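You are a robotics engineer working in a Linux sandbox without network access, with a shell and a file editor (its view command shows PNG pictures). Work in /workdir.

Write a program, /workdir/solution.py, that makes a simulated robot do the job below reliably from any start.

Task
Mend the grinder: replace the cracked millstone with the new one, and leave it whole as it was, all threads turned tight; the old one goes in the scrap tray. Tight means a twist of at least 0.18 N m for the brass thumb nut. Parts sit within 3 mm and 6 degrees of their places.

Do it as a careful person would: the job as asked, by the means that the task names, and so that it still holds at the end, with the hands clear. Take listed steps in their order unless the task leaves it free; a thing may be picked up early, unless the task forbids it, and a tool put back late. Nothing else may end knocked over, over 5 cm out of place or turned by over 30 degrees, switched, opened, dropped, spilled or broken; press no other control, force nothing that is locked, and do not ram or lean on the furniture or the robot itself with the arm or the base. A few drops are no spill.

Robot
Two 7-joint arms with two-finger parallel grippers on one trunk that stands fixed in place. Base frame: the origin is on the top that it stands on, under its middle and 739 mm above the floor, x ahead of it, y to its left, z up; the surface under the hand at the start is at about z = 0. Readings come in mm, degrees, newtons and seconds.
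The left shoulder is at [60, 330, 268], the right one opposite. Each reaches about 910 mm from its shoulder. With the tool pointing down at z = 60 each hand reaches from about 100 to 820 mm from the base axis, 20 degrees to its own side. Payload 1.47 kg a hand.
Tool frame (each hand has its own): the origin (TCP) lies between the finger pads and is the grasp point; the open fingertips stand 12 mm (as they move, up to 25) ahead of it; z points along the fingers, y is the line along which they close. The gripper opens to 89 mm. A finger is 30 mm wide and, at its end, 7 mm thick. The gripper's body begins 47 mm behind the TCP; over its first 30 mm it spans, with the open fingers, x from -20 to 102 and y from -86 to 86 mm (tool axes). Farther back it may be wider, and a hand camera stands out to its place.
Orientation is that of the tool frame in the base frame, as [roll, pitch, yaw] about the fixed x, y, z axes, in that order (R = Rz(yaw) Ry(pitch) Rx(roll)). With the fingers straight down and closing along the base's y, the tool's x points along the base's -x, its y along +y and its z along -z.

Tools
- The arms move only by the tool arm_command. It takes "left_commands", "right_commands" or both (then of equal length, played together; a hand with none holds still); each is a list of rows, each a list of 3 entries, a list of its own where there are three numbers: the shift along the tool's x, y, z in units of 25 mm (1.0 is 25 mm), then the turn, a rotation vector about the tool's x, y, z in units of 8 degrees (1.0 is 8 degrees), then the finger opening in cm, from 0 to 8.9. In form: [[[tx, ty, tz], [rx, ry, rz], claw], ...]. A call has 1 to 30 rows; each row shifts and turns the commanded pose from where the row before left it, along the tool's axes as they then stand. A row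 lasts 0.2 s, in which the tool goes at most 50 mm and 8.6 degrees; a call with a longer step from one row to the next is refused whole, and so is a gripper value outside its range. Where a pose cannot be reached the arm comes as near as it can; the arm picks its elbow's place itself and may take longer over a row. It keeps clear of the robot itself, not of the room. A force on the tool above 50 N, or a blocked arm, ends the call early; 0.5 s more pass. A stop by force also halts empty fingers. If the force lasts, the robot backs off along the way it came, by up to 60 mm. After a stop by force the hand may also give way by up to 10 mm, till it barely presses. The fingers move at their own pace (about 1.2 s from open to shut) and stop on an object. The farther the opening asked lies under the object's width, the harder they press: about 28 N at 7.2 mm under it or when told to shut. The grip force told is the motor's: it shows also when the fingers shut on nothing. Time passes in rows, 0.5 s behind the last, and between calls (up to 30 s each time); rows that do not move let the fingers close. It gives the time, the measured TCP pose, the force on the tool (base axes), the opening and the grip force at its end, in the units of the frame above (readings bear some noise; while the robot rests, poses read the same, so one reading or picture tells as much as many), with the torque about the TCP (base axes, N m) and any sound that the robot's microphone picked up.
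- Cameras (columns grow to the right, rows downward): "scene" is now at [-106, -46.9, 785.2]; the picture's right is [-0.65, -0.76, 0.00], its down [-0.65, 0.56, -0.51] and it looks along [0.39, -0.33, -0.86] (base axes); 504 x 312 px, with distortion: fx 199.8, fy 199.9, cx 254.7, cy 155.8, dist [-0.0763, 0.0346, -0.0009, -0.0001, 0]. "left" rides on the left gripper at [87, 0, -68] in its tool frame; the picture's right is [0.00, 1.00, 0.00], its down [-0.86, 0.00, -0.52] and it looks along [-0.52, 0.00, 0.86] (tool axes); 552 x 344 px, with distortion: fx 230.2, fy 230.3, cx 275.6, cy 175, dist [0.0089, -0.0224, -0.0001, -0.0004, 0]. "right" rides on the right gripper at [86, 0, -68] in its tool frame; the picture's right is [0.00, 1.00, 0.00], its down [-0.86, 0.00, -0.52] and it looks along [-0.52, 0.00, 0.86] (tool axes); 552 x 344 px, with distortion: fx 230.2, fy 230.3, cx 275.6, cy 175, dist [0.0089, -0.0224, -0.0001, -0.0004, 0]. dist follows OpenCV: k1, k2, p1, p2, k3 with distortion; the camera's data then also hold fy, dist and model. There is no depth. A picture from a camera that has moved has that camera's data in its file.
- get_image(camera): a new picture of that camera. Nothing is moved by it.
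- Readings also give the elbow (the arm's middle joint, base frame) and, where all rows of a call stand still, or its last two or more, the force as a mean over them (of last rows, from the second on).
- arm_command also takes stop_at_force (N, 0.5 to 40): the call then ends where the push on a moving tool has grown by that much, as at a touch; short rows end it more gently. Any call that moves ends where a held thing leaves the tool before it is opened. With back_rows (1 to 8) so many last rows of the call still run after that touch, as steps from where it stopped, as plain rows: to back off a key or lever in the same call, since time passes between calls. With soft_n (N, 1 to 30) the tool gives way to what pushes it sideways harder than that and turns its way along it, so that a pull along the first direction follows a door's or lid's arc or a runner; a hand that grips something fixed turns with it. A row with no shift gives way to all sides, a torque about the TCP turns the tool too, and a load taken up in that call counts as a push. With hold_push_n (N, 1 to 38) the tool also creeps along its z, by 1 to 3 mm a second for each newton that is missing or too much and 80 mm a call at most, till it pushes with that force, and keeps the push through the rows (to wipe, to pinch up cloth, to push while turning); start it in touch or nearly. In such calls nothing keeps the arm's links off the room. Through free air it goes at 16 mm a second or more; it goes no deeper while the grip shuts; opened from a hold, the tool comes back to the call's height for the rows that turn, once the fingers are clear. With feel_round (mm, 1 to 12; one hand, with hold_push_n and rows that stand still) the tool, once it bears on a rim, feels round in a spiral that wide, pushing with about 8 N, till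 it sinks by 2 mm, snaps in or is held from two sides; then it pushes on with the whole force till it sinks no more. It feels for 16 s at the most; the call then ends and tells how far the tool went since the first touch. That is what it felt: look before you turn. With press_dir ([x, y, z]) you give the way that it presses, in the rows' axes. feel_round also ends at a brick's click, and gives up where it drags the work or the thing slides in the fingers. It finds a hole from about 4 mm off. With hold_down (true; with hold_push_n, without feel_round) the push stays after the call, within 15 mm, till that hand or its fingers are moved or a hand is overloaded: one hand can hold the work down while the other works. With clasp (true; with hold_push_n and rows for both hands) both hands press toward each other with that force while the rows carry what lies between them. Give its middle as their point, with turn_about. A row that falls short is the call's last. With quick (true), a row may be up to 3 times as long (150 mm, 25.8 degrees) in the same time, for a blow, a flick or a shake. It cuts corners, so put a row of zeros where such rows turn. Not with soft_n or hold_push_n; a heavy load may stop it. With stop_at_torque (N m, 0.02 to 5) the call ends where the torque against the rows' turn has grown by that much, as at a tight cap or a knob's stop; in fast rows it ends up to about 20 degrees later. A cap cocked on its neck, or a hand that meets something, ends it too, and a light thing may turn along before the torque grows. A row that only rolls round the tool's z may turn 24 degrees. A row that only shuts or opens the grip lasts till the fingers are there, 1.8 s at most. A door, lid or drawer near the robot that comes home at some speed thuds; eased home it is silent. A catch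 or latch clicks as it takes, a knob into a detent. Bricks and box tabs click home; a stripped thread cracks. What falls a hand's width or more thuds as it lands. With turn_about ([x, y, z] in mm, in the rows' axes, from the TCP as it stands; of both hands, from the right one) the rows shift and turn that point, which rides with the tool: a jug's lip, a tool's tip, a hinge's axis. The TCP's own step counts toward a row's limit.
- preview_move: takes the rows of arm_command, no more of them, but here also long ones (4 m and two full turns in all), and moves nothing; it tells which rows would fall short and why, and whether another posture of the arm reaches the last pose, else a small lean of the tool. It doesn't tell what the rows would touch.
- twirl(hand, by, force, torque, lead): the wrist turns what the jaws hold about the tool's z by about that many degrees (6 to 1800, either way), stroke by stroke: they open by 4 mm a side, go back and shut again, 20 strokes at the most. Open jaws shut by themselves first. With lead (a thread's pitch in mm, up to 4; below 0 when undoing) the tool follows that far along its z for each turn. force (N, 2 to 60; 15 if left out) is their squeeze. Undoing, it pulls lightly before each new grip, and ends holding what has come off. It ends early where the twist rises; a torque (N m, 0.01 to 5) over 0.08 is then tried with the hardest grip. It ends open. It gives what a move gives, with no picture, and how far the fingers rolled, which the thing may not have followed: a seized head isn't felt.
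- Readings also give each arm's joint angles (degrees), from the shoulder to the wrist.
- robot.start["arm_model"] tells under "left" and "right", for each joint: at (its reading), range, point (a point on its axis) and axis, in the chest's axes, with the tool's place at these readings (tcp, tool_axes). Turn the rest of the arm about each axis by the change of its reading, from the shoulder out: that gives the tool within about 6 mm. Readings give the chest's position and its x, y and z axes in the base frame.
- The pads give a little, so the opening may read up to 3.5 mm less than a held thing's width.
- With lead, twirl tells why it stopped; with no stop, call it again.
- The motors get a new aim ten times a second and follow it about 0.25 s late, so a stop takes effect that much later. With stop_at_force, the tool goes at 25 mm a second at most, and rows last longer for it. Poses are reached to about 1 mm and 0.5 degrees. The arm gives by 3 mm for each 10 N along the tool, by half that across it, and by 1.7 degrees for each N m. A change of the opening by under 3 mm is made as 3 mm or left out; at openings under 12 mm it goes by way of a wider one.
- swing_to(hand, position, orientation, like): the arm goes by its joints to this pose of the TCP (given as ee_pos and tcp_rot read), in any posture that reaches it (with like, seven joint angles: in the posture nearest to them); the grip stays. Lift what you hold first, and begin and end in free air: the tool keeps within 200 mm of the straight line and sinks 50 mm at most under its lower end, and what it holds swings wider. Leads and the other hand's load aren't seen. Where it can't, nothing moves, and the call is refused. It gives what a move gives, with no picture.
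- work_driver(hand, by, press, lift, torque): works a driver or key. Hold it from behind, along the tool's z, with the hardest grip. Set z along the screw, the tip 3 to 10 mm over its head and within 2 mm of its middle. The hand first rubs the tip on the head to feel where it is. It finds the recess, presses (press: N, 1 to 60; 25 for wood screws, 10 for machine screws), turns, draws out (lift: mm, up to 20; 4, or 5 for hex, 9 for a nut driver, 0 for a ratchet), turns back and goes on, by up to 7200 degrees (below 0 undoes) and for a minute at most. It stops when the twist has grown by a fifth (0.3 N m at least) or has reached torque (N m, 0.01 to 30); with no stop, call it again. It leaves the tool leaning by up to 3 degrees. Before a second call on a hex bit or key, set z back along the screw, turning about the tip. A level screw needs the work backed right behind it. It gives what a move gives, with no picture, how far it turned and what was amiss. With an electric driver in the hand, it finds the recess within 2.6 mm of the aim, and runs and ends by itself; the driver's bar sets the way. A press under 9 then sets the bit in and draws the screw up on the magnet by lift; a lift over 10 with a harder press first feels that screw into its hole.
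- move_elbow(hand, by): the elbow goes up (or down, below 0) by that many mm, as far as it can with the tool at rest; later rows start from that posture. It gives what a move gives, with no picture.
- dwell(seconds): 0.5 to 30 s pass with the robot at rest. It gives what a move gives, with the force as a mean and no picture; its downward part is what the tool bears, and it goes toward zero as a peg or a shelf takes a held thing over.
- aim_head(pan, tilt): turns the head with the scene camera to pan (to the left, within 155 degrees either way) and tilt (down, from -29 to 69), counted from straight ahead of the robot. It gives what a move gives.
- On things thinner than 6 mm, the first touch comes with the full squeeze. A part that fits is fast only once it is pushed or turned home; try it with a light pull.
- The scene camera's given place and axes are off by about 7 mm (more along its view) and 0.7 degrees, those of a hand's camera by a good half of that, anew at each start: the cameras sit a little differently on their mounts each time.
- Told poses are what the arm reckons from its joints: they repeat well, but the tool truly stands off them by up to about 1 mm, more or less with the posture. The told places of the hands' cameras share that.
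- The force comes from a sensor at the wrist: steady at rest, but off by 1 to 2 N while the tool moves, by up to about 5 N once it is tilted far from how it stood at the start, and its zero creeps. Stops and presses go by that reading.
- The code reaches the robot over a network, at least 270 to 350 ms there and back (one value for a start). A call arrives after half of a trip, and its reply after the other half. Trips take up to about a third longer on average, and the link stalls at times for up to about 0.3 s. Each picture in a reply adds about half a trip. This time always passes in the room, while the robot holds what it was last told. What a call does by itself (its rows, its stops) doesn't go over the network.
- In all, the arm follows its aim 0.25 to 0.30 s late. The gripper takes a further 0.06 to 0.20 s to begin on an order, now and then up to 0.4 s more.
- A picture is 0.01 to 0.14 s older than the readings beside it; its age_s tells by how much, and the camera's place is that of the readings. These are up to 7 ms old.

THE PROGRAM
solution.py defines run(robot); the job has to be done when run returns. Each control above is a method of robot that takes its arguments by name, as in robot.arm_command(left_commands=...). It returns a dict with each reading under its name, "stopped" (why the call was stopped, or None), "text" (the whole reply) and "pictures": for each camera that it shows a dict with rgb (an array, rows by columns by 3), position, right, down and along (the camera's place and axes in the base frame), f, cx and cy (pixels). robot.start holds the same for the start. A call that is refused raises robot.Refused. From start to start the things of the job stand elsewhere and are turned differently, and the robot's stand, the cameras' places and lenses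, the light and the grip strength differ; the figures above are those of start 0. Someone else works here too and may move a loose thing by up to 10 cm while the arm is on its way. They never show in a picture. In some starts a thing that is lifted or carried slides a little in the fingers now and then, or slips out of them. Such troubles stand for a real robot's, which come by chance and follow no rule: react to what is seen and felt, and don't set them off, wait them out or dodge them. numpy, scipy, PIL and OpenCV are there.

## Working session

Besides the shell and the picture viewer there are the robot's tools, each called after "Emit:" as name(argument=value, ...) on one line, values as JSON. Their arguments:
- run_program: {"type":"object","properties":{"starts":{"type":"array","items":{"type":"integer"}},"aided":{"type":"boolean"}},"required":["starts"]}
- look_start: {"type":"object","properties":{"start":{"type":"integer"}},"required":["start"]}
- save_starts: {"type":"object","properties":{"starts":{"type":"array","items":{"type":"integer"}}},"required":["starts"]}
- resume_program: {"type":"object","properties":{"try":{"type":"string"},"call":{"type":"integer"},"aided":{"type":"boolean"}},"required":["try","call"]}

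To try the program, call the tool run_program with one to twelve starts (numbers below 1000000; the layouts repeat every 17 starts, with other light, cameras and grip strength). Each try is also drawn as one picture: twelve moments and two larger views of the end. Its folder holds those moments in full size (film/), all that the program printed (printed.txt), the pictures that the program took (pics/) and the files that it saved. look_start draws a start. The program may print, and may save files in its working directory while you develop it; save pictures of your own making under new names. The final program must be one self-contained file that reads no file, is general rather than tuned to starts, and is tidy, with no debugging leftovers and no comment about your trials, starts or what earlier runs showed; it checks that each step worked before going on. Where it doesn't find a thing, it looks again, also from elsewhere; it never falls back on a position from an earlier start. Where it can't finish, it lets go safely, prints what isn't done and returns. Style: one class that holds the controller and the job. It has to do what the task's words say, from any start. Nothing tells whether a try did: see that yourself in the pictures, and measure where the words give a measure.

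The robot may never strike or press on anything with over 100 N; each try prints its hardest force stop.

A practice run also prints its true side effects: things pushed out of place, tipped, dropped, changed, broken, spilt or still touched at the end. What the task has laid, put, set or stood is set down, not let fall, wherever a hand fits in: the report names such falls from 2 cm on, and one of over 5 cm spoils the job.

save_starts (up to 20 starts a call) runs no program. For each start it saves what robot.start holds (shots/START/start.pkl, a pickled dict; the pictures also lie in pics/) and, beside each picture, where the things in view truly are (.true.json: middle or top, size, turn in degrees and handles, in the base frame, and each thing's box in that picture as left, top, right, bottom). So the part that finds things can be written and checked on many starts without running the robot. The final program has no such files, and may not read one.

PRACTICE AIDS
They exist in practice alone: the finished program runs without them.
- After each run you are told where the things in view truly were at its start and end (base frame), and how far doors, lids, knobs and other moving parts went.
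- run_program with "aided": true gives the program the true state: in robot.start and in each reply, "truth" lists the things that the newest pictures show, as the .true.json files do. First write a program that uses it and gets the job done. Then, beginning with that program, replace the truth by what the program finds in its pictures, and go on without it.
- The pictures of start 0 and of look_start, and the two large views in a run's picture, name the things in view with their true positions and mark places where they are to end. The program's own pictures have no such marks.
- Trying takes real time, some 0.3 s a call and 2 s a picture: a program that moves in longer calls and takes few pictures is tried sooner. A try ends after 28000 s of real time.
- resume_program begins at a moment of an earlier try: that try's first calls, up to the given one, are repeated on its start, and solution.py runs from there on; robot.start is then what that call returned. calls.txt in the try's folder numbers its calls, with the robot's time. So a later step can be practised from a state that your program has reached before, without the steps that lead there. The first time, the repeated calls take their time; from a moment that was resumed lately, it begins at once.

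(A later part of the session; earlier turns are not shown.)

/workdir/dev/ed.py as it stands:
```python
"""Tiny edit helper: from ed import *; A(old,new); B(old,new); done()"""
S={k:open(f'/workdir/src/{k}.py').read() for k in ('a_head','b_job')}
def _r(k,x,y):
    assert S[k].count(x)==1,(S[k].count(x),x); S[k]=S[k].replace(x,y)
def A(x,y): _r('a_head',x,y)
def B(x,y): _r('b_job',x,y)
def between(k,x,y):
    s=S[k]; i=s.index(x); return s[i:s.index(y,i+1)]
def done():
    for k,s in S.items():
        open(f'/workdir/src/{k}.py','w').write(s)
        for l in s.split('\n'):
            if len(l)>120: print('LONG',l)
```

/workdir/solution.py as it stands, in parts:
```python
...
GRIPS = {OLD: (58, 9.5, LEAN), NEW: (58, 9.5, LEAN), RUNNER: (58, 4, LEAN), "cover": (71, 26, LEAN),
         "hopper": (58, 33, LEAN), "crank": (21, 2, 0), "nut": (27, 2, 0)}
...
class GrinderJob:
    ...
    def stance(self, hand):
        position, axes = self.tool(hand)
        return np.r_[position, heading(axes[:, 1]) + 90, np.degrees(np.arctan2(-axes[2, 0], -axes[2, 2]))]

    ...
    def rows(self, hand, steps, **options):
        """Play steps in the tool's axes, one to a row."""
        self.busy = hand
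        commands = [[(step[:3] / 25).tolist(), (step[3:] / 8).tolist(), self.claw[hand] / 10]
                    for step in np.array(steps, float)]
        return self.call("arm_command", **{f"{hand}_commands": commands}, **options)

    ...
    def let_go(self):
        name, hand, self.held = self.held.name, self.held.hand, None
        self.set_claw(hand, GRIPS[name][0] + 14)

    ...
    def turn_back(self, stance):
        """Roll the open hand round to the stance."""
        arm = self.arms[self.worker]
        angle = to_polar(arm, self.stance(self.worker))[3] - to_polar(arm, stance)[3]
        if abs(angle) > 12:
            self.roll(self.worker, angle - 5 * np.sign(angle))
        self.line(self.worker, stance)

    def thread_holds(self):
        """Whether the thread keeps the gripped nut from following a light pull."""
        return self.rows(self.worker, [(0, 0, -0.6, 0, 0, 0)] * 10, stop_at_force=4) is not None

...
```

```bash
cd /workdir && sed -n 420,760p src/b_job.py
```

```text
            with suppress(LookupError):
                self.travel(hand, stance)
                if self.find(name, [self.look(hand)]):
                    return
        raise RuntimeError(f"the {name} is nowhere to be seen")

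    def locate(self, name, view, reach):
        """Measure how a thing lies on the table, near where it should be."""
        pose, score = self.recognise(name, view, self.places[name], reach)
        slack = (min(reach, 3), min(reach, 3), 1, 0, 0, 3 * (name in PERIODS or 1 < tilt_of(pose) < 179))
        found, support = fit(view, SHAPES[name], pose, LEVEL, slack)
        if support < 0.4 or score + support < 0.92:
            self.stray(name)
        self.suspect |= self.unsure
        if name in self.suspect and name in MARKS and wrong_way_round(view, name, found, self.places[name]):
            pose, _ = match(view, SHAPES[name], compose(pose, (2 * middle_of(name), turn([0, 180, 0]))), 6)
            found, _ = fit(view, SHAPES[name], pose, LEVEL, slack)
        self.places[name] = np.r_[found[0][:2], pose[0][2]], found[1]
        return self.places[name]

    def locate_base(self, view, height):
        """Measure where the grinder's axis is at this height. It is never taken for granted, as it yields to a push."""
        origin, axes = self.places["base"]
        pose = np.r_[origin[:2], height], axes
        step, score = search(view, stacked(self.stack, None, -height), pose, LEVEL, lattice((16, 1), (16, 1)),
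                             (0.004, 0.004, 0, 0, 0, 0))
        if score < 0.35:
            self.stray("base")
        (origin, axes), _ = fit(view, stacked(self.stack, ["base"], -height), shifted(pose, LEVEL, step), LEVEL,
                                (3, 3, 1.5, 0.3, 0.3, 1))
        self.places["base"] = upright(origin - height * UP, heading(axes[:, 0]))

    def locate_top(self, view):
        """Measure how the topmost part sits on the grinder.

        One that has fallen may hang anywhere on the spindle. Else the nut's height is best known from its turns.
        """
        name, (origin, axes) = self.stack[-1], self.places["base"]
        shape, frame = stacked(self.stack, [name], -SEATS[name]), axes
        pose = origin + (SEATS[name] + self.proud) * UP, axes @ turn([0, CRANK_SAG * (name == "crank"), 0])
        spin = (12, 1.5) if name == "crank" else None
        steps = lattice((2, 1), (2, 1), (2, 1), None, None, spin)
        if name in self.unsure:
            shape, reach = SHAPES[name], (SPINDLE_TOP - SEATS[name]) / 2
            steps = lattice((3, 1.5), (3, 1.5), (reach + 1, 1), None, None, spin) + np.eye(6)[2] * (reach - self.proud)
        step, score = search(view, shape, pose, frame, steps, (0.01, 0.01, 0.0003, 0, 0, 0.002))
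        slack = (1.5, 1.5, 1, 0, 0.5, 3) if name == "crank" else (1.5, 1.5, 1, 0, 0, 0)
        pose, support = fit(view, shape, shifted(pose, frame, step * [0, 0, 1, 1, 1, 1]), frame, slack,
                            step * [1, 1, 0, 0, 0, 0])
        if score < 0.4 or support < 0.35:
            self.stray(name, "isn't in its seat")
        proud = pose[0][2] - origin[2] - SEATS[name]
        if name != "nut" or name in self.unsure:
            self.proud = proud if proud > 3 else 0.0
        self.unsure.discard(name)
        return np.r_[pose[0][:2], origin[2] + SEATS[name] + self.proud], pose[1]

    def locate_load(self, view):
        """Measure how the held part lies in the fingers: it can slide along the pads and pivot between them."""
        (shape, pose), frame = view.load, turn(self.stance(self.held.hand)[3] * UP)
        view, costs = without(view, "load"), (0.006, 0, 0.004, 0, 0.002, 0)
        slack = np.array([2, 0.5, 0.6, 0, 0.7, 1.5 * (self.held.name == "crank")])
        near, near_score = search(view, shape, pose, frame, lattice((3, 1), (1, 0.5), (2, 1)), costs)
        far, far_score = search(view, shape, pose, frame, lattice((8, 1), None, (12, 1), None, (16, 4)), costs)
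        if far_score > near_score + 0.05:
            pose, support = fit(view, shape, shifted(pose, frame, far), frame, slack * [1, 1, 3, 1, 4, 1])
        else:
            pose, support = fit(view, shape, pose, frame, slack, near)
        self.held.seen = support > 0.3
        if self.held.seen:
            self.held.pose = compose(invert(view.tool), pose)

    # ------------------------------------------------------------------ choosing grips and places

    def stations(self):
        """The arms and sides with room to reach in under the spindle's top, each as (merit, room, hand, yaw)."""
        origin, axes = self.places["base"]
        offs, choices = np.arange(-150, 151, 15), []
        for hand, arm in self.arms.items():
            azimuth = heading(origin - arm.foot)
            tops = np.vstack([mounting_stances("nut", origin + SEATS["nut"] * UP, azimuth + np.array([0, -90, 90])),
                              mounting_stances("crank", origin + SEATS["crank"] * UP, heading(-axes[:, 0]))])
            sides = mounting_stances(NEW, origin + SEATS[NEW] * UP, azimuth + offs)
            room = np.minimum(self.rate(hand, sides, 89, ["base"], heights=(170, 85, 0)),
                              self.rate(hand, tops, 50, ["base"], heights=(55, 0)).min())
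            merit = np.minimum(room, 20) + 0.1 * room - 0.02 * (np.abs(offs) + apart(origin, arm.foot))
            merit += 6 * (hand == self.worker and self.station_yaw is not None)
            choices += [choice for choice in zip(merit, room, [hand] * len(offs), azimuth + offs) if choice[1] > -5]
        return choices

    def choose_station(self):
        """Pick the arm that does the work, and its side. What seems in the way may only have been hidden so far."""
        for hand, stance in self.outlooks():
            choices = self.stations()
            if choices:
                *_, self.worker, self.station_yaw = max(choices)
                return
            with suppress(LookupError):
                self.travel(hand, stance)
                self.survey()
        raise RuntimeError("neither arm has room to work on the grinder")

    def best_grip(self, name, pose, options):
        """The best of the stances that the options hold for each hand, to grip the part at the pose."""
        skip = [name] + ["tray"] * (self.floor_at(pose[0]) == TRAY_FLOOR)
        handles = placed(pose, np.array([HANDLES[name], middle_of(name)]))
        grips = [SimpleNamespace(merit=-np.inf, room=-np.inf)]
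        for hand, stances in options.items():
            if len(stances):
                off = np.abs(to_polar(self.arms[hand], stances)[:, 3])
                room = np.where(off < 172, self.rate(hand, stances, wide(name), skip), -1000)
                merit = np.minimum(room, 16) + 0.15 * room - 0.02 * off + 0.12 * np.minimum(stances[:, 4], 0)
                merit -= 5 * (hand != self.worker) + 0.3 * apart(stances, handles[:, None]).min(0) + 100 * (room < -3)
                merit -= 12 * self.shunned(stances)
                k = merit.argmax()
                grips.append(SimpleNamespace(hand=hand, stance=stances[k], room=room[k], merit=merit[k]))
        return max(grips, key=lambda grip: grip.merit)

    def next_grip(self, name, pose):
        """The best grip that gets the part on: one that rights it, or that takes it to the tray or the grinder."""
        stances = handle_stances(name, pose)
        if tilt_of(pose) > 8:
            options = dict.fromkeys(HANDS, stances[[rights(stance, pose) for stance in stances]])
        elif name == OLD:
            there, options = handle_stances(name, upright(self.tray_floor())), {}
            for hand in HANDS:
                leans = there[self.rate(hand, there, wide(name), [name, "tray"]) > 8, 4]
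                options[hand] = stances[np.isin(stances[:, 4], leans)]
        else:
            yaws = [heading(-pose[1][:, 0])] if name == "crank" else np.arange(0, 360, 10)
            options = {self.worker: mounting_stances(name, pose[0], yaws)}
        return self.best_grip(name, pose, options)

    def choose_grip(self, name):
        """The grip that gets a part on; where that has no room, any with which it can be taken elsewhere."""
        pose = self.places[name]
        grip = self.next_grip(name, pose)
        if grip.room < 8 or grip.merit < 0:
            other = self.best_grip(name, pose, dict.fromkeys(HANDS, handle_stances(name, pose)))
            grip = other if other.merit > grip.merit + 3 else grip
        return grip

    def choose_drag(self, name):
        """The best stance in which shut fingers bear on a flat stone, to drag it toward the hand."""
        origin, yaws = self.places[name][0], np.arange(0, 360, 6)
        stances = stances_at(origin + 19 * bearing(yaws) + (STONE_HEIGHT + finger_depth(0, LEAN)) * UP, yaws, LEAN)
        track, drags = np.linspace(0, DRAG, 5)[:, None, None] * bearing(yaws), []
        for hand in HANDS:
            free = self.gaps(hand, origin + track + 9 * UP, [name])
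            room = np.min([self.rate(hand, stances + np.pad(shift, ((0, 0), (0, 2))), 0, [name]) for shift in track], 0)
            room[(free.min(0) < np.minimum(free[0], 34) - 1) | (free[-1] < 40)] = -1000
            room[self.room.margin[cells_of(origin + track[-1])[:2]] < 50] = -1000
            merit = room - 12 * self.shunned(stances)
            k = merit.argmax()
            drags.append(SimpleNamespace(hand=hand, stance=stances[k], room=room[k], merit=merit[k]))
        return max(drags, key=lambda drag: drag.merit)

    def tray_floor(self):
        return np.r_[self.places["tray"][0][:2], TRAY_FLOOR]

    def load_stances(self, points, yaws):
        """The stances with these yaws in which the held part rests on the points."""
        origin, axes = self.held.pose
        lean = self.stance(self.held.hand)[4] if by_faces(axes) else resting_lean(axes[:, 2])
        stances = stances_at(points, yaws, lean)
        tools = attitudes(stances)
        stances[..., :2] -= (tools @ origin)[..., :2]
        stances[..., 2] -= (tools[..., 2, :] @ np.vstack([self.load_points(), origin]).T).min(-1)
        return stances

    def free_spots(self):
        """Free places for the held part, the best first, each with the stance in which it is set down there."""
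        name, hand = self.held.name, self.held.hand
        foot, base = self.arms[hand].foot, self.places["base"][0]
        spots, margin = self.room.ground[::3, ::3].reshape(-1, 3), self.room.margin[::3, ::3].ravel()
        azimuth, free = heading((spots - foot).T), self.gaps(hand, spots + 10 * UP) - GRIPS[name][0] / 2
        cost = 0.06 * apart(spots, base) - 0.3 * np.minimum(free, 80) + 0.3 * np.maximum(120 - margin, 0)
        cost += 0.05 * np.abs(azimuth - heading(base - foot)) + np.maximum(np.abs(azimuth) - 110, 0)
        for other in {NEW, "tray"} & set(self.places):
            cost += 0.3 * np.maximum(190 - apart(spots, self.places[other][0]), 0)
        usable = np.all([margin > 75, free > 30, apart(spots, foot) < 640, np.hypot(*spots.T[:2]) > 190]
                        + [apart(spots, arm.foot) > 240 for arm in self.arms.values()]
                        + [apart(spots, spoilt) > 80 for spoilt in self.spoilt], 0)
        offs = np.arange(-165, 166, 15)
        swivel = np.abs(offs - to_polar(self.arms[hand], self.stance(hand))[3]) + np.abs(offs) / 2
        order = np.flatnonzero(usable)[cost[usable].argsort()]
        for batch in np.array_split(order, len(order) // 60 + 1) if len(order) else ():
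            stances = self.load_stances(spots[batch, None], azimuth[batch, None] + offs)
            room = self.rate(hand, stances.reshape(-1, 5), wide(name), laden=True).reshape(len(batch), -1)
            total = np.where(room > 12, cost[batch, None] + 0.05 * swivel - 0.7 * room, np.inf)
            for k in total.min(1).argsort()[:np.isfinite(total).any(1).sum()]:
                yield spots[batch[k]], stances[k, total[k].argmin()]

    def choose_spot(self):
        """A place and the hand's yaw there, if possible one from which the held part can be taken for its next step."""
        name, pose = self.held.name, self.held.pose
        handy = ((spot, stance) for spot, stance in islice(self.free_spots(), 200)
                 if self.next_grip(name, settled(compose((stance[:3], attitudes(stance)), pose), 0)).room > 12)
        for choices, spare in ((islice(handy, 8), 8), (islice(self.free_spots(), 0, 200, 40), -8)):
            for spot, stance in choices:
                if self.way(self.held.hand, stance + lifted(HOVER), spare) is not None:
                    return spot, stance[3]
        raise RuntimeError(f"there is no free place for the {name}")

    # ------------------------------------------------------------------ taking and setting down

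    def close_on(self, name, hand, pose):
        """Shut the fingers on the part that lies at the pose; they draw it to their middle."""
        self.set_claw(hand, 0)
        if name != "crank" and tilt_of(pose) < 1:
            pose = upright(pose[0], self.stance(hand)[3])
        origin, axes = compose(invert(self.tool(hand)), pose)
        width = 2 * middle_of(name)[2] if by_faces(axes) else GRIPS[name][0]
        if abs(self.opening(hand) - width) > 5:
            self.set_claw(hand, wide(name))
            self.stray(name, "wasn't between the fingers")
        origin[1] -= min(placed((origin, axes), np.array([HANDLES[name], middle_of(name)]))[:, 1], key=abs)
        self.held = SimpleNamespace(name=name, hand=hand, width=width, pose=(origin, axes), seen=True)

    def let_go(self):
        name, hand, self.held = self.held.name, self.held.hand, None
        self.set_claw(hand, GRIPS[name][0] + 14)

    def drag(self, name, hand, stance):
        """Draw a flat stone out of a tight spot, with the shut fingers pressed on its top."""
        planned, self.claw[hand] = self.places[name], 0
        self.travel(hand, stance + lifted(HOVER))
        stance = carried(name, stance, planned, self.locate(name, self.look(hand), 10))
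        touched = self.sink(hand, stance - lifted(5), stance[2] + np.array([3, -1]), 2)
        if not touched:
            self.stray(name)
        if self.stance(hand)[2] > stance[2] + 5:
            self.spoil(stance, f"the {hand} hand touched something on its way down")
        shift = DRAG * bearing(stance[3])
        self.line(hand, self.stance(hand) + np.r_[shift, 0, 0], 5, hold_push_n=4, press_dir=self.down(hand))
        self.places[name] = planned[0] + shift, planned[1]
        self.rise(hand, stance[2] + HOVER)
        self.locate(name, self.look(hand), 24)

    def pick(self, name):
        """Take a part from the table, or first one that crowds it. Looks again on the way: it may have been moved."""
        if self.choose_grip(name).room < 6:
            name = max([name, *self.neighbours(name, 25)], key=lambda part: self.choose_grip(part).merit)
        planned, grip = self.places[name], self.choose_grip(name)
        if min(grip.room, grip.merit) < 6 and SHAPES[name] is STONE and tilt_of(planned) % 180 < 1:
            drag = self.choose_drag(name)
            if drag.merit > max(grip.merit, 8):
                self.drag(name, drag.hand, drag.stance)
                return
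        if grip.room < -3:
            self.stray(name, "lies where no hand has room to take it")
        hand, self.claw[grip.hand] = grip.hand, wide(name)
        self.travel(hand, grip.stance + lifted(HOVER))
        pose = self.locate(name, self.look(hand), 24)
        self.unsure.discard(name)
        if apart(pose[0], planned[0]) > 8 or pose[1][:, 2] @ planned[1][:, 2] < 0.96:
            return
        try:
            self.reach_down(hand, carried(name, grip.stance, planned, pose))
        except LookupError:
            for doubts in (self.strayed, self.unsure):
                doubts.update(self.neighbours(name, 150))
            raise
        pose = self.locate(name, self.look(hand), 1)
        if pose[1][:, 2] @ planned[1][:, 2] < 0:
            raise LookupError(f"the {name} lies the other way round")
        stance = carried(name, grip.stance, planned, pose)
        if abs((stance - self.stance(hand))[:3] @ bearing(stance[3])) > 1.3:
            self.line(hand, stance, stop_at_force=4)
        self.close_on(name, hand, pose)
        del self.places[name]
        if tilt_of(pose) > 8:
            self.unsure.add(name)
        self.rise(hand, stance[2] + HOVER)

    def set_down(self, point, yaw):
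        """Set the held part down on the point by touch, and see that it stays there."""
        name, hand = self.held.name, self.held.hand
        stance = self.load_stances(point, yaw)
        self.travel(hand, stance + lifted(HOVER))
        view = self.look(hand)
        self.locate_load(view)
        around = ring(GRIPS[name][0] / 2 + 8, 0, 24) + point
        around = around[visible(view, around)]
        if point[2] == TRAY_FLOOR:
            if apart(self.locate("tray", view, 40)[0], point) > 15:
                raise LookupError("the tray has been moved")
            point = self.tray_floor()
        elif len(around) > 5 and sample(view.tints["table"], project(view, around)).mean() < 0.6:
            self.spoil(stance, f"the place chosen for the {name} isn't free")
        stance = self.load_stances(point, yaw)
        stance[2] = max(stance[2], point[2] + finger_depth(GRIPS[name][0], stance[4]))
        self.line(hand, stance + lifted(30), stop_at_force=8)
        touched = self.sink(hand, stance - lifted(12), stance[2] + np.array([1, -3, -7]), 2)
        if not touched or self.stance(hand)[2] > stance[2] + (8 if self.held.seen else 16):
            self.spoil(stance, f"the {name} didn't meet the table where it should")
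        self.places[name] = settled(self.load_pose(), point[2])
        if tilt_of(self.places[name]) > 1 or not self.held.seen:
            self.unsure.add(name)
        self.let_go()
        self.rise(hand, stance[2] + HOVER)
        self.locate(name, self.look(hand), 9)

    def park(self):
        self.untwist(self.held.hand, -8)
        self.set_down(*self.choose_spot())

    def scrap(self):
        """Lay the old stone in the tray; where the grip on it can't lay it flat there, stand it aside for another."""
        hand = self.held.hand
        stances = self.load_stances(self.tray_floor(), np.arange(0, 360, 10))
        grip = self.best_grip(OLD, upright(self.tray_floor()), {hand: stances})
        if grip.room < 6 or grip.merit < -5 or attitudes(grip.stance)[2] @ self.held.pose[1][:, 2] < 0.98:
            self.park()
            return
        self.set_down(self.tray_floor(), grip.stance[3])
        self.scrapped = apart(self.places[OLD][0], self.tray_floor()) < 20 and tilt_of(self.places[OLD]) < 8

    # ------------------------------------------------------------------ work on the grinder

    def over_grinder(self, name):
        """The stance that grips the part in its seat, and the one from which the hand goes down to it."""
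        origin, axes = self.places["base"]
        yaw = {"nut": heading(origin - self.arms[self.worker].foot), "crank": heading(-axes[:, 0])}
        stance = mounting_stances(name, origin + SEATS[name] * UP, yaw.get(name, self.station_yaw))
        return stance, stance + lifted(max(OVER_SPINDLE - SEATS[name], 50))

    def inspect(self):
        """Take a close look at the grinder, and settle which arm works on it from which side."""
        self.choose_station()
        self.claw[self.worker] = 89
        self.travel(self.worker, self.over_grinder("nut")[1])
        view, shape = self.look(self.worker), stacked(self.stack)
        pose, _ = self.recognise("base", view, self.places["base"], 24)
        step, _ = search(view, shape, pose, LEVEL, lattice(*[None] * 5, (180 if "crank" in self.stack else 10, 1)))
        self.places["base"] = shifted(pose, LEVEL, step)
        self.locate_base(view, SEATS["crank"])
        self.choose_station()
        self.inspected = True

    def look_at_top(self):
```

```bash
cd /workdir && sed -n 760,1071p src/b_job.py
```

```text
    def look_at_top(self):
        """Measure the grinder and its topmost part from where the working hand is."""
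        view = self.look(self.worker)
        self.locate_base(view, min(SEATS[self.stack[-1]] + self.proud + 10, 205))
        return self.locate_top(view)

    def approach(self):
        """Bring the open fingers to just above the topmost part on the grinder, and measure how it sits."""
        name, hand = self.stack[-1], self.worker
        self.claw[hand] = wide(name)
        stance, hover = self.over_grinder(name)
        self.travel(hand, hover)
        if name in self.unsure:
            self.look_at_top()
        elif hover[2] > stance[2] + self.proud + 60:
            self.locate_base(self.look(hand), SEATS[name] + 40)
        if hover[2] > stance[2] + self.proud + 60:
            self.reach_down(hand, self.over_grinder(name)[0] + lifted(self.proud + 45))
        return self.look_at_top()

    def take_off(self):
        """Lift the topmost part off the spindle."""
        name, hand = self.stack[-1], self.worker
        origin, axes = pose = self.approach()
        level = stance = mounting_stances(name, origin, self.over_grinder(name)[0][3])
        if name == "crank":
            sag, hub = np.degrees(np.arcsin(-axes[2, 0])), placed(pose, middle_of(name))
            level = np.r_[hub[:2], level[2], heading(-axes[:, 0]), 0]
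            stance = np.r_[hub + turn(sag * axes[:, 1]) @ (level[:3] - hub), level[3], -sag]
        self.reach_down(hand, stance)
        if name == "nut":
            self.unscrew(stance)
        else:
            self.close_on(name, hand, pose)
        self.stack.pop()
        self.proud = 0.0
        if name == "crank":
            self.line(hand, level + lifted(2), 1.5)
        self.rise(hand, self.over_grinder(name)[1][2])

    def turn_back(self, stance):
        """Roll the open hand round to the stance."""
        arm = self.arms[self.worker]
        angle = to_polar(arm, self.stance(self.worker))[3] - to_polar(arm, stance)[3]
        if abs(angle) > 12:
            self.roll(self.worker, angle - 5 * np.sign(angle))
        self.line(self.worker, stance)

    def thread_holds(self):
        """Whether the thread keeps the gripped nut from following a light pull."""
        return self.rows(self.worker, [(0, 0, -0.6, 0, 0, 0)] * 10, stop_at_force=4) is not None

    def unscrew(self, stance):
        """Undo the nut by half turns, till a light pull finds it free. Ends holding it."""
        hand, seated = self.worker, stance - lifted(self.proud)
        if self.proud < 5:
            self.call("twirl", hand=hand, by=-40, force=40, lead=-PITCH)
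        for _ in range(20):
            self.claw[hand] = GRIPS["nut"][0] + 12
            self.turn_back(seated + [0, 0, self.proud, -90, 0])
            self.close_on("nut", hand, upright(np.r_[seated[:2], SEATS["nut"] + self.proud]))
            self.roll(hand, -180)
            self.proud = min(self.proud + PITCH / 2, THREAD)
            if not self.thread_holds():
                return
            self.let_go()
        raise LookupError("the nut doesn't come off")

    def screw_down(self):
        """Run the nut down by half turns till it is snug, and tighten it. If it jams or runs idle, take it off."""
        hand = self.worker
        seated = mounting_stances("nut", self.approach()[0] - self.proud * UP, self.over_grinder("nut")[0][3])
        self.reach_down(hand, seated + lifted(self.proud))
        for _ in range(18):
            self.claw[hand] = GRIPS["nut"][0] + 12
            self.turn_back(seated + [0, 0, self.proud, 90, 0])
            self.close_on("nut", hand, upright(np.r_[seated[:2], SEATS["nut"] + self.proud]))
            snug = self.roll(hand, 180, stop_at_torque=SNUG_TORQUE)
            self.proud = max(self.proud - PITCH * abs(wrap(seated[3] + 90 - self.stance(hand)[3])) / 360, 0)
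            self.let_go()
            if snug and self.proud < 2.5:
                self.tighten(seated + lifted(self.proud))
                return
        self.unsure.add("nut")
        self.back_off()
        self.take_off()

    def tighten(self, stance):
        """Turn the snug nut tight, and see that it sits."""
        hand = self.worker
        self.turn_back(stance + [0, 0, 0, 30, 0])
        stop = self.call("twirl", hand=hand, by=180, force=40, torque=TIGHT_TORQUE, lead=PITCH)
        self.set_claw(hand, wide("nut"))
        self.rise(hand, self.over_grinder("nut")[1][2])
        self.look_at_top()
        self.tight = "rose to the torque" in (stop or "")

    def mountable(self):
        """Whether the held part lies in the working hand as the grinder needs it."""
        name, stance = self.held.name, self.load_stances(np.zeros(3), 0)
        ahead, _, above, _, lean = stance - mounting_stances(name, np.zeros(3), 0)
        axes = attitudes(stance) @ self.held.pose[1]
        return (self.held.hand == self.worker and self.held.seen and axes[2, 2] > 0.99 and -3 < above < 9
                and abs(ahead) < (2.5 if name == "nut" else 8) and abs(lean) < (3 if name == "nut" else 6)
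                and (name != "crank" or axes[0, 0] < -0.97))

    def take_aim(self, yaw):
        """Measure the held part and the grinder in one picture. Gives the stance that brings it into its seat."""
        name, view = self.held.name, self.look(self.worker)
        self.locate_load(view)
        if not self.mountable():
            raise LookupError(f"the {name} has shifted in the fingers")
        self.locate_base(view, min([*LEDGES[name], 205]))
        origin, axes = self.places["base"]
        if name == "crank":
            yaw = heading(axes[:, 0]) + self.stance(self.worker)[3] - heading(self.load_pose()[1][:, 0])
        elif name == "hopper":
            origin = self.locate_top(view)[0] - SEATS["cover"] * UP
        elif name == "nut":
            hub = placed(self.locate_top(view), middle_of("crank"))
            origin = np.r_[hub[:2], origin[2]] + turn(yaw * UP) @ NUT_SHIFTS[self.thread_misses % len(NUT_SHIFTS)]
        return self.load_stances(origin + (SEATS[name] + THREAD * (name == "nut")) * UP, yaw)

    def work_down(self, aim, ledges):
        """Get on with a part that stops short of the aim: by a firmer push, and on the spindle by feeling round."""
        hand, slender = self.worker, self.held.name not in ("cover", "hopper")
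        for _ in range(3):
            here = self.stance(hand)
            if not aim[2] + 3 < here[2] < ledges[0] + (3 if slender else -3):
                return
            self.sink(hand, np.r_[here[:2], aim[2] - 6, aim[3:]], ledges, 5)
            if slender and np.abs(self.stance(hand)[2] - ledges[:-1]).min() < 3:
                self.rows(hand, np.zeros((2, 6)), hold_push_n=4, feel_round=3, press_dir=self.down(hand))

    def feel_in(self, aim):
        """Let the held part down to the aim; where it stays on a ledge, try the likeliest place not yet tried."""
        name, hand = self.held.name, self.worker
        ledges = aim[2] + np.array([*LEDGES[name], SEATS[name]]) - SEATS[name]
        offsets = lattice((3, 0.2), (3, 0.2))[:, :3]
        odds = (1 + np.square(offsets / [1.6, 1, 1]).sum(1)) ** -2.5
        offsets = offsets @ turn(aim[3] * UP).T
        for _ in range(12):
            best = offsets[ndimage.gaussian_filter(odds.reshape(31, 31), 3).argmax()]
            if not self.sink(hand, aim + np.r_[best[:2], -6, 0, 0], ledges, 2):
                break
            self.work_down(aim, ledges)
            missed = self.stance(hand) - aim
            if missed[2] < 3:
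                return
            odds *= 1 - 0.9 * np.exp(-0.5 * (apart(offsets, missed) / PLAY.get(name, 1.0)) ** 4)
            self.rise(hand, max(self.stance(hand)[2], ledges[0]) + 3.5)
        raise LookupError(f"the {name} doesn't go into its seat")

    def put_on(self):
        """Put the held part into its seat and see that it sits; of the nut, start the thread."""
        name, hand = self.held.name, self.worker
        stance, hover = self.over_grinder(name)
        yaw = stance[3] + 88 * (name == "nut")
        self.travel(hand, self.load_stances(self.places["base"][0] + (SEATS[name] + hover[2] - stance[2]) * UP, yaw))
        aim = self.take_aim(yaw)
        if name in ("cover", "hopper"):
            self.reach_down(hand, aim + lifted(LEDGES[name][0] - SEATS[name] + 38))
            aim = self.take_aim(yaw)
        self.feel_in(aim)
        if name == "nut":
            self.roll(hand, 175, hold_push_n=3)
            if not self.thread_holds():
                self.thread_misses += 1
                raise LookupError("the nut's thread didn't take")
        self.stack.append(name)
        self.proud = (THREAD - PITCH / 2) * (name == "nut")
        self.let_go()
        self.claw[hand] = wide(name)
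        self.rise(hand, self.stance(hand)[2] + 45)
        self.look_at_top()
        self.rise(hand, hover[2])

    # ------------------------------------------------------------------ the job

    def get_ready(self):
        """Raise both hands to where their cameras overlook the table, and find the things of the job."""
        for hand, arm in self.arms.items():
            stance = overlook(arm, to_polar(arm, self.stance(hand))[1])
            self.claw[hand] = 89
            if self.swing(hand, stance) or self.opening(hand) < 85:
                self.line(hand, stance, 40)
            self.rests[hand] = SimpleNamespace(stance=stance, joints=self.joints(hand))
        self.survey()
        missing = [name for name in ("base", "tray", NEW) if not self.find(name, self.room.views)]
        for hand in HANDS:
            self.stand_aside(hand)
        for name in missing:
            self.seek(name)
        self.survey()

    def stand_aside(self, hand):
        """Turn the raised arm outward, as far as there is room, and make that its place of rest."""
        arm, side = self.arms[hand], np.sign(self.arms[hand].foot[1])
        azimuths = side * np.arange(side * to_polar(arm, self.stance(hand))[1] + 10, 30, 10)
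        stances = [overlook(arm, azimuth) for azimuth in azimuths]
        stances = list(takewhile(lambda stance: self.rate(hand, stance[None], 89, heights=(0,)) > 25, stances))
        if stances:
            self.follow(hand, stances)
            self.rests[hand] = SimpleNamespace(stance=self.stance(hand), joints=self.joints(hand))

    def regain(self):
        """Look for a thing that has strayed; on the spindle first, if it was lost over the grinder."""
        name = min(self.strayed)
        if self.held:
            self.park()
            return
        if name in TILTS and apart(self.places[name][0], self.places["base"][0]) < 40:
            self.stack.append(name)
            self.strayed.remove(name)
            del self.places[name]
            with suppress(LookupError):
                self.approach()
            self.back_off()
        if name in self.strayed:
            self.seek(name)
            self.inspected &= name != "base"

    def back_off(self):
        """Go straight up till the hand and its load are clear. A load that sticks on the spindle is left there."""
        hand = self.busy
        if not self.held:
            self.set_claw(hand, max(self.claw[hand], self.opening(hand) + 14 * (self.claw[hand] == 0)))
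        stance = self.stance(hand)
        lowest = self.load_pose()[0][2] if self.held else stance[2] - finger_depth(self.opening(hand), stance[4]) - 4
        at_grinder = "base" in self.places and apart(stance, self.places["base"][0]) < 60
        try:
            self.rise(hand, stance[2] + (OVER_SPINDLE + 12 * (not self.held) if at_grinder else HOVER) - lowest)
        except LookupError:
            if self.held:
                self.abandon_load()
            raise

    def abandon_load(self):
        """Let the held part down till it rests on something, and let go of it."""
        name, hand = self.held.name, self.held.hand
        self.sink(hand, self.stance(hand) - lifted(self.load_pose()[0][2] + 10), force=3)
        self.places[name] = upright(self.load_pose()[0] * [1, 1, 0])
        self.let_go()
        self.stray(name, "had to be left")

    def advance(self):
        """Do the next thing that the state of the job asks for."""
        built = self.stack[1:] == list(BUILDING[:len(self.stack) - 1]) and (not self.proud or "nut" in self.stack)
        due = OLD if not self.scrapped else BUILDING[min(len(self.stack), len(BUILDING)) - 1]
        if self.strayed:
            self.regain()
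        elif self.held:
            if self.held.name == OLD:
                self.scrap()
            elif built and self.held.name == due and self.mountable():
                self.put_on()
            else:
                self.park()
        elif not self.inspected:
            self.inspect()
        elif not built:
            self.take_off()
        elif "nut" in self.stack:
            self.screw_down()
        else:
            self.pick(due)

    def work(self):
        """Advance the job till it is done, backing off after each step that went amiss."""
        self.get_ready()
        tries, trouble = Counter(), "the job doesn't get on"
        while not self.tight:
            stage = tuple(self.stack), self.scrapped
            tries[stage] += 1
            if tries[stage] > 48:
                raise RuntimeError(trouble)
            try:
                self.advance()
            except LookupError as error:
                trouble = str(error)
                print(f"Trying again, as {trouble}.")
                with suppress(LookupError):
                    self.back_off()

    def leave(self):
        """Set down what is still held, and take the hands clear."""
        for step in (self.back_off, self.park, self.abandon_load):
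            if self.held:
                with suppress(LookupError, RuntimeError):
                    step()
        if self.room:
            with suppress(LookupError):
                self.back_off()
                self.retire(self.busy)

    def undone(self):
        """What is still left to do."""
        left = [f"the {name} isn't on the grinder" for name in BUILDING if name not in self.stack]
        left += ["the cracked millstone isn't in the tray"] * (not self.scrapped)
        return left + ["the nut isn't tight"] * ("nut" in self.stack and (OLD not in self.stack or bool(self.proud)))

    def run(self):
        """Do the job. Whatever stops it, tell what isn't done and let go safely."""
        try:
            self.work()
        except Exception as error:
            print(f"Stopped, as {error}. Not done: {'; '.join(self.undone())}.")
        self.leave()


def run(robot):
    GrinderJob(robot).run()
```

```bash
cd /workdir && ls && cat dev/build.sh && cat dev/hnut.py
```

```text
bak
dev
pics
runs
shots
solution.py
src
start0
view
#!/bin/bash
# build.sh [dev [try call]]   (env HOOK=file appends a dev hook)
cd /workdir
cat src/a_head.py src/b_job.py > solution.py
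if [ "$1" = dev ]; then cat dev/tail.py $HOOK >> solution.py; [ -n "$2" ] && sed -i "s/^RESUME = None/RESUME = ('$2', $3)/" solution.py; fi
python -c "import ast;ast.parse(open('solution.py').read())"
def HOOK(job, P):
    """Practice only: drop the freed nut (or the new stone) again and again; the job must get it upright in hand."""
    rng = np.random.default_rng(int(abs(P.start['right_ee_pos'][0] * 10)) + 5)
    NUTS = [[-98.8, -45.4, 790.3], [-99.1, -35.1, 784.0], [-86.3, -0.4, 787.5], [-108.0, -15.9, 771.6], [-94.3, -32.0, 786.9], [-104.1, 1.9, 772.6]]
    name = 'nut' if any(np.allclose(P.start['pictures']['scene']['position'], s) for s in NUTS) else NEW
    S = SimpleNamespace(n=0, steps=0, out=[name]); adv0 = GrinderJob.advance; und0 = GrinderJob.leave; print0 = print
    globals()['print'] = lambda *a, **k: None if str(a[:1]).startswith(("('Trying", '("Trying')) else print0(*a, **k)
    def advance(self):
        if (name == 'nut' and 'nut' in self.stack) or not self.inspected: return adv0(self)
        S.steps += 1; self.scrapped = S.n  # a new stage for each drop
        if self.strayed: return self.regain()
        if not self.held: return self.pick(name)
        if not self.mountable(): return self.park()
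        hand = self.held.hand; spot, yaw = self.choose_spot(); st = self.load_stances(spot, yaw) + lifted(HOVER)
        self.travel(hand, st); self.look(hand)
        if S.n: S.out[-1] += f'/{S.steps}st'
        if S.n == (4 if name == 'nut' else 6): self.tight = True; return
        S.n += 1; S.steps = 0
        for _ in range(20):
            aim = st + ([0, 0, rng.uniform(-25, 40), 0, rng.choice([-55, -50, -45, 40, 44])] if name == 'nut' else [0, 0, rng.uniform(-25, 20), 0, rng.uniform(-56, -25)])
            if self.rate(hand, aim[None], wide(name), heights=(0,))[0] > 15: break
        else: aim = st
        self.line(hand, aim); origin, axes = self.load_pose(); self.held = None; self.set_claw(hand, wide(name))
        self.places[name] = upright(origin * [1, 1, 0]); S.out.append(f'd{S.n}'); P.w('DROP', origin)
        self.strayed.add(name); self.unsure.add(name); self.regain()
        S.out[-1] += f":t{tilt_of(self.places[name]):.0f}"
    def leave(self): print(*S.out); und0(self)
    GrinderJob.advance = advance; GrinderJob.leave = leave
```

```bash
cd /workdir && export OMP_NUM_THREADS=1 OPENBLAS_NUM_THREADS=1 && PYTHONPATH=dev python - <<'EOF'
from ed import *
B('''        """Whether the thread keeps the gripped nut from following a light pull."""
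        return self.rows(self.worker, [(0, 0, -0.6, 0, 0, 0)] * 10, stop_at_force=4) is not None
''','''        """Whether the thread keeps the gripped nut from following two light pulls; the first may only end a push."""
        return all(self.rows(self.worker, [(0, 0, -0.6, 0, 0, 0)] * 10, stop_at_force=4) for _ in range(2))

    def check_thread(self):
        """Break off the step with the nut still in hand, unless its thread has taken."""
        if not self.thread_holds():
            self.stack, self.proud = [name for name in self.stack if name != "nut"], 0.0
            self.thread_misses += 1
            raise LookupError("the nut's thread didn't take")
''')
B('''        for _ in range(18):
            self.claw[hand] = GRIPS["nut"][0] + 12
            self.turn_back(seated + [0, 0, self.proud, 90, 0])
''','''        for stroke in range(18):
            self.claw[hand] = GRIPS["nut"][0] + 12
            self.turn_back(seated + [0, 0, self.proud, 90, 0])
''')
B('''self.stance(hand)[3])) / 360, 0)
            self.let_go()
''','''self.stance(hand)[3])) / 360, 0)
            if stroke == 0:
                self.check_thread()
            self.let_go()
''')
B('''            if not self.thread_holds():
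                self.thread_misses += 1
                raise LookupError("the nut's thread didn't take")
        self.stack.append(name)
''','''            self.check_thread()
        self.stack.append(name)
''')
A('NUT_SHIFTS = ((0, 0, 0), (-2, 0, 0), (2, 0, 0), (0, 0, 0), (0, 2, 0), (0, -2, 0))',
  'NUT_SHIFTS = ((-0.7, 0, 0), (-2.5, 0, 0), (1.5, 0, 0), (0, 0, 0), (-0.7, 2, 0), (-0.7, -2, 0))')
done()
EOF
dev/build.sh && diff bak/v3h/solution.py solution.py; ls bak/v3h; awk 'length>120' solution.py | wc -l; python -m pyflakes solution.py 2>&1 | head
```

```text
84c84
< NUT_SHIFTS = ((0, 0, 0), (-2, 0, 0), (2, 0, 0), (0, 0, 0), (0, 2, 0), (0, -2, 0))
---
> NUT_SHIFTS = ((-0.7, 0, 0), (-2.5, 0, 0), (1.5, 0, 0), (0, 0, 0), (-0.7, 2, 0), (-0.7, -2, 0))
1494,1495c1494,1502
<         """Whether the thread keeps the gripped nut from following a light pull."""
<         return self.rows(self.worker, [(0, 0, -0.6, 0, 0, 0)] * 10, stop_at_force=4) is not None
---
>         """Whether the thread keeps the gripped nut from following two light pulls; the first may only end a push."""
>         return all(self.rows(self.worker, [(0, 0, -0.6, 0, 0, 0)] * 10, stop_at_force=4) for _ in range(2))
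> 
>     def check_thread(self):
>         """Break off the step with the nut still in hand, unless its thread has taken."""
>         if not self.thread_holds():
>             self.stack, self.proud = [name for name in self.stack if name != "nut"], 0.0
>             self.thread_misses += 1
>             raise LookupError("the nut's thread didn't take")
1518c1525
<         for _ in range(18):
---
>         for stroke in range(18):
1523a1531,1532
>             if stroke == 0:
>                 self.check_thread()
1611,1613c1620
<             if not self.thread_holds():
<                 self.thread_misses += 1
<                 raise LookupError("the nut's thread didn't take")
---
>             self.check_thread()
a_head.py
b_job.py
solution.py
0
python3.13: No module named pyflakes
```

```bash
cd /workdir && mkdir -p bak/v3i && cp src/a_head.py src/b_job.py solution.py bak/v3i/ && md5sum solution.py
```

```text
a3f0b2527bf8cd43911b2c46aab9c7d1  solution.py
```

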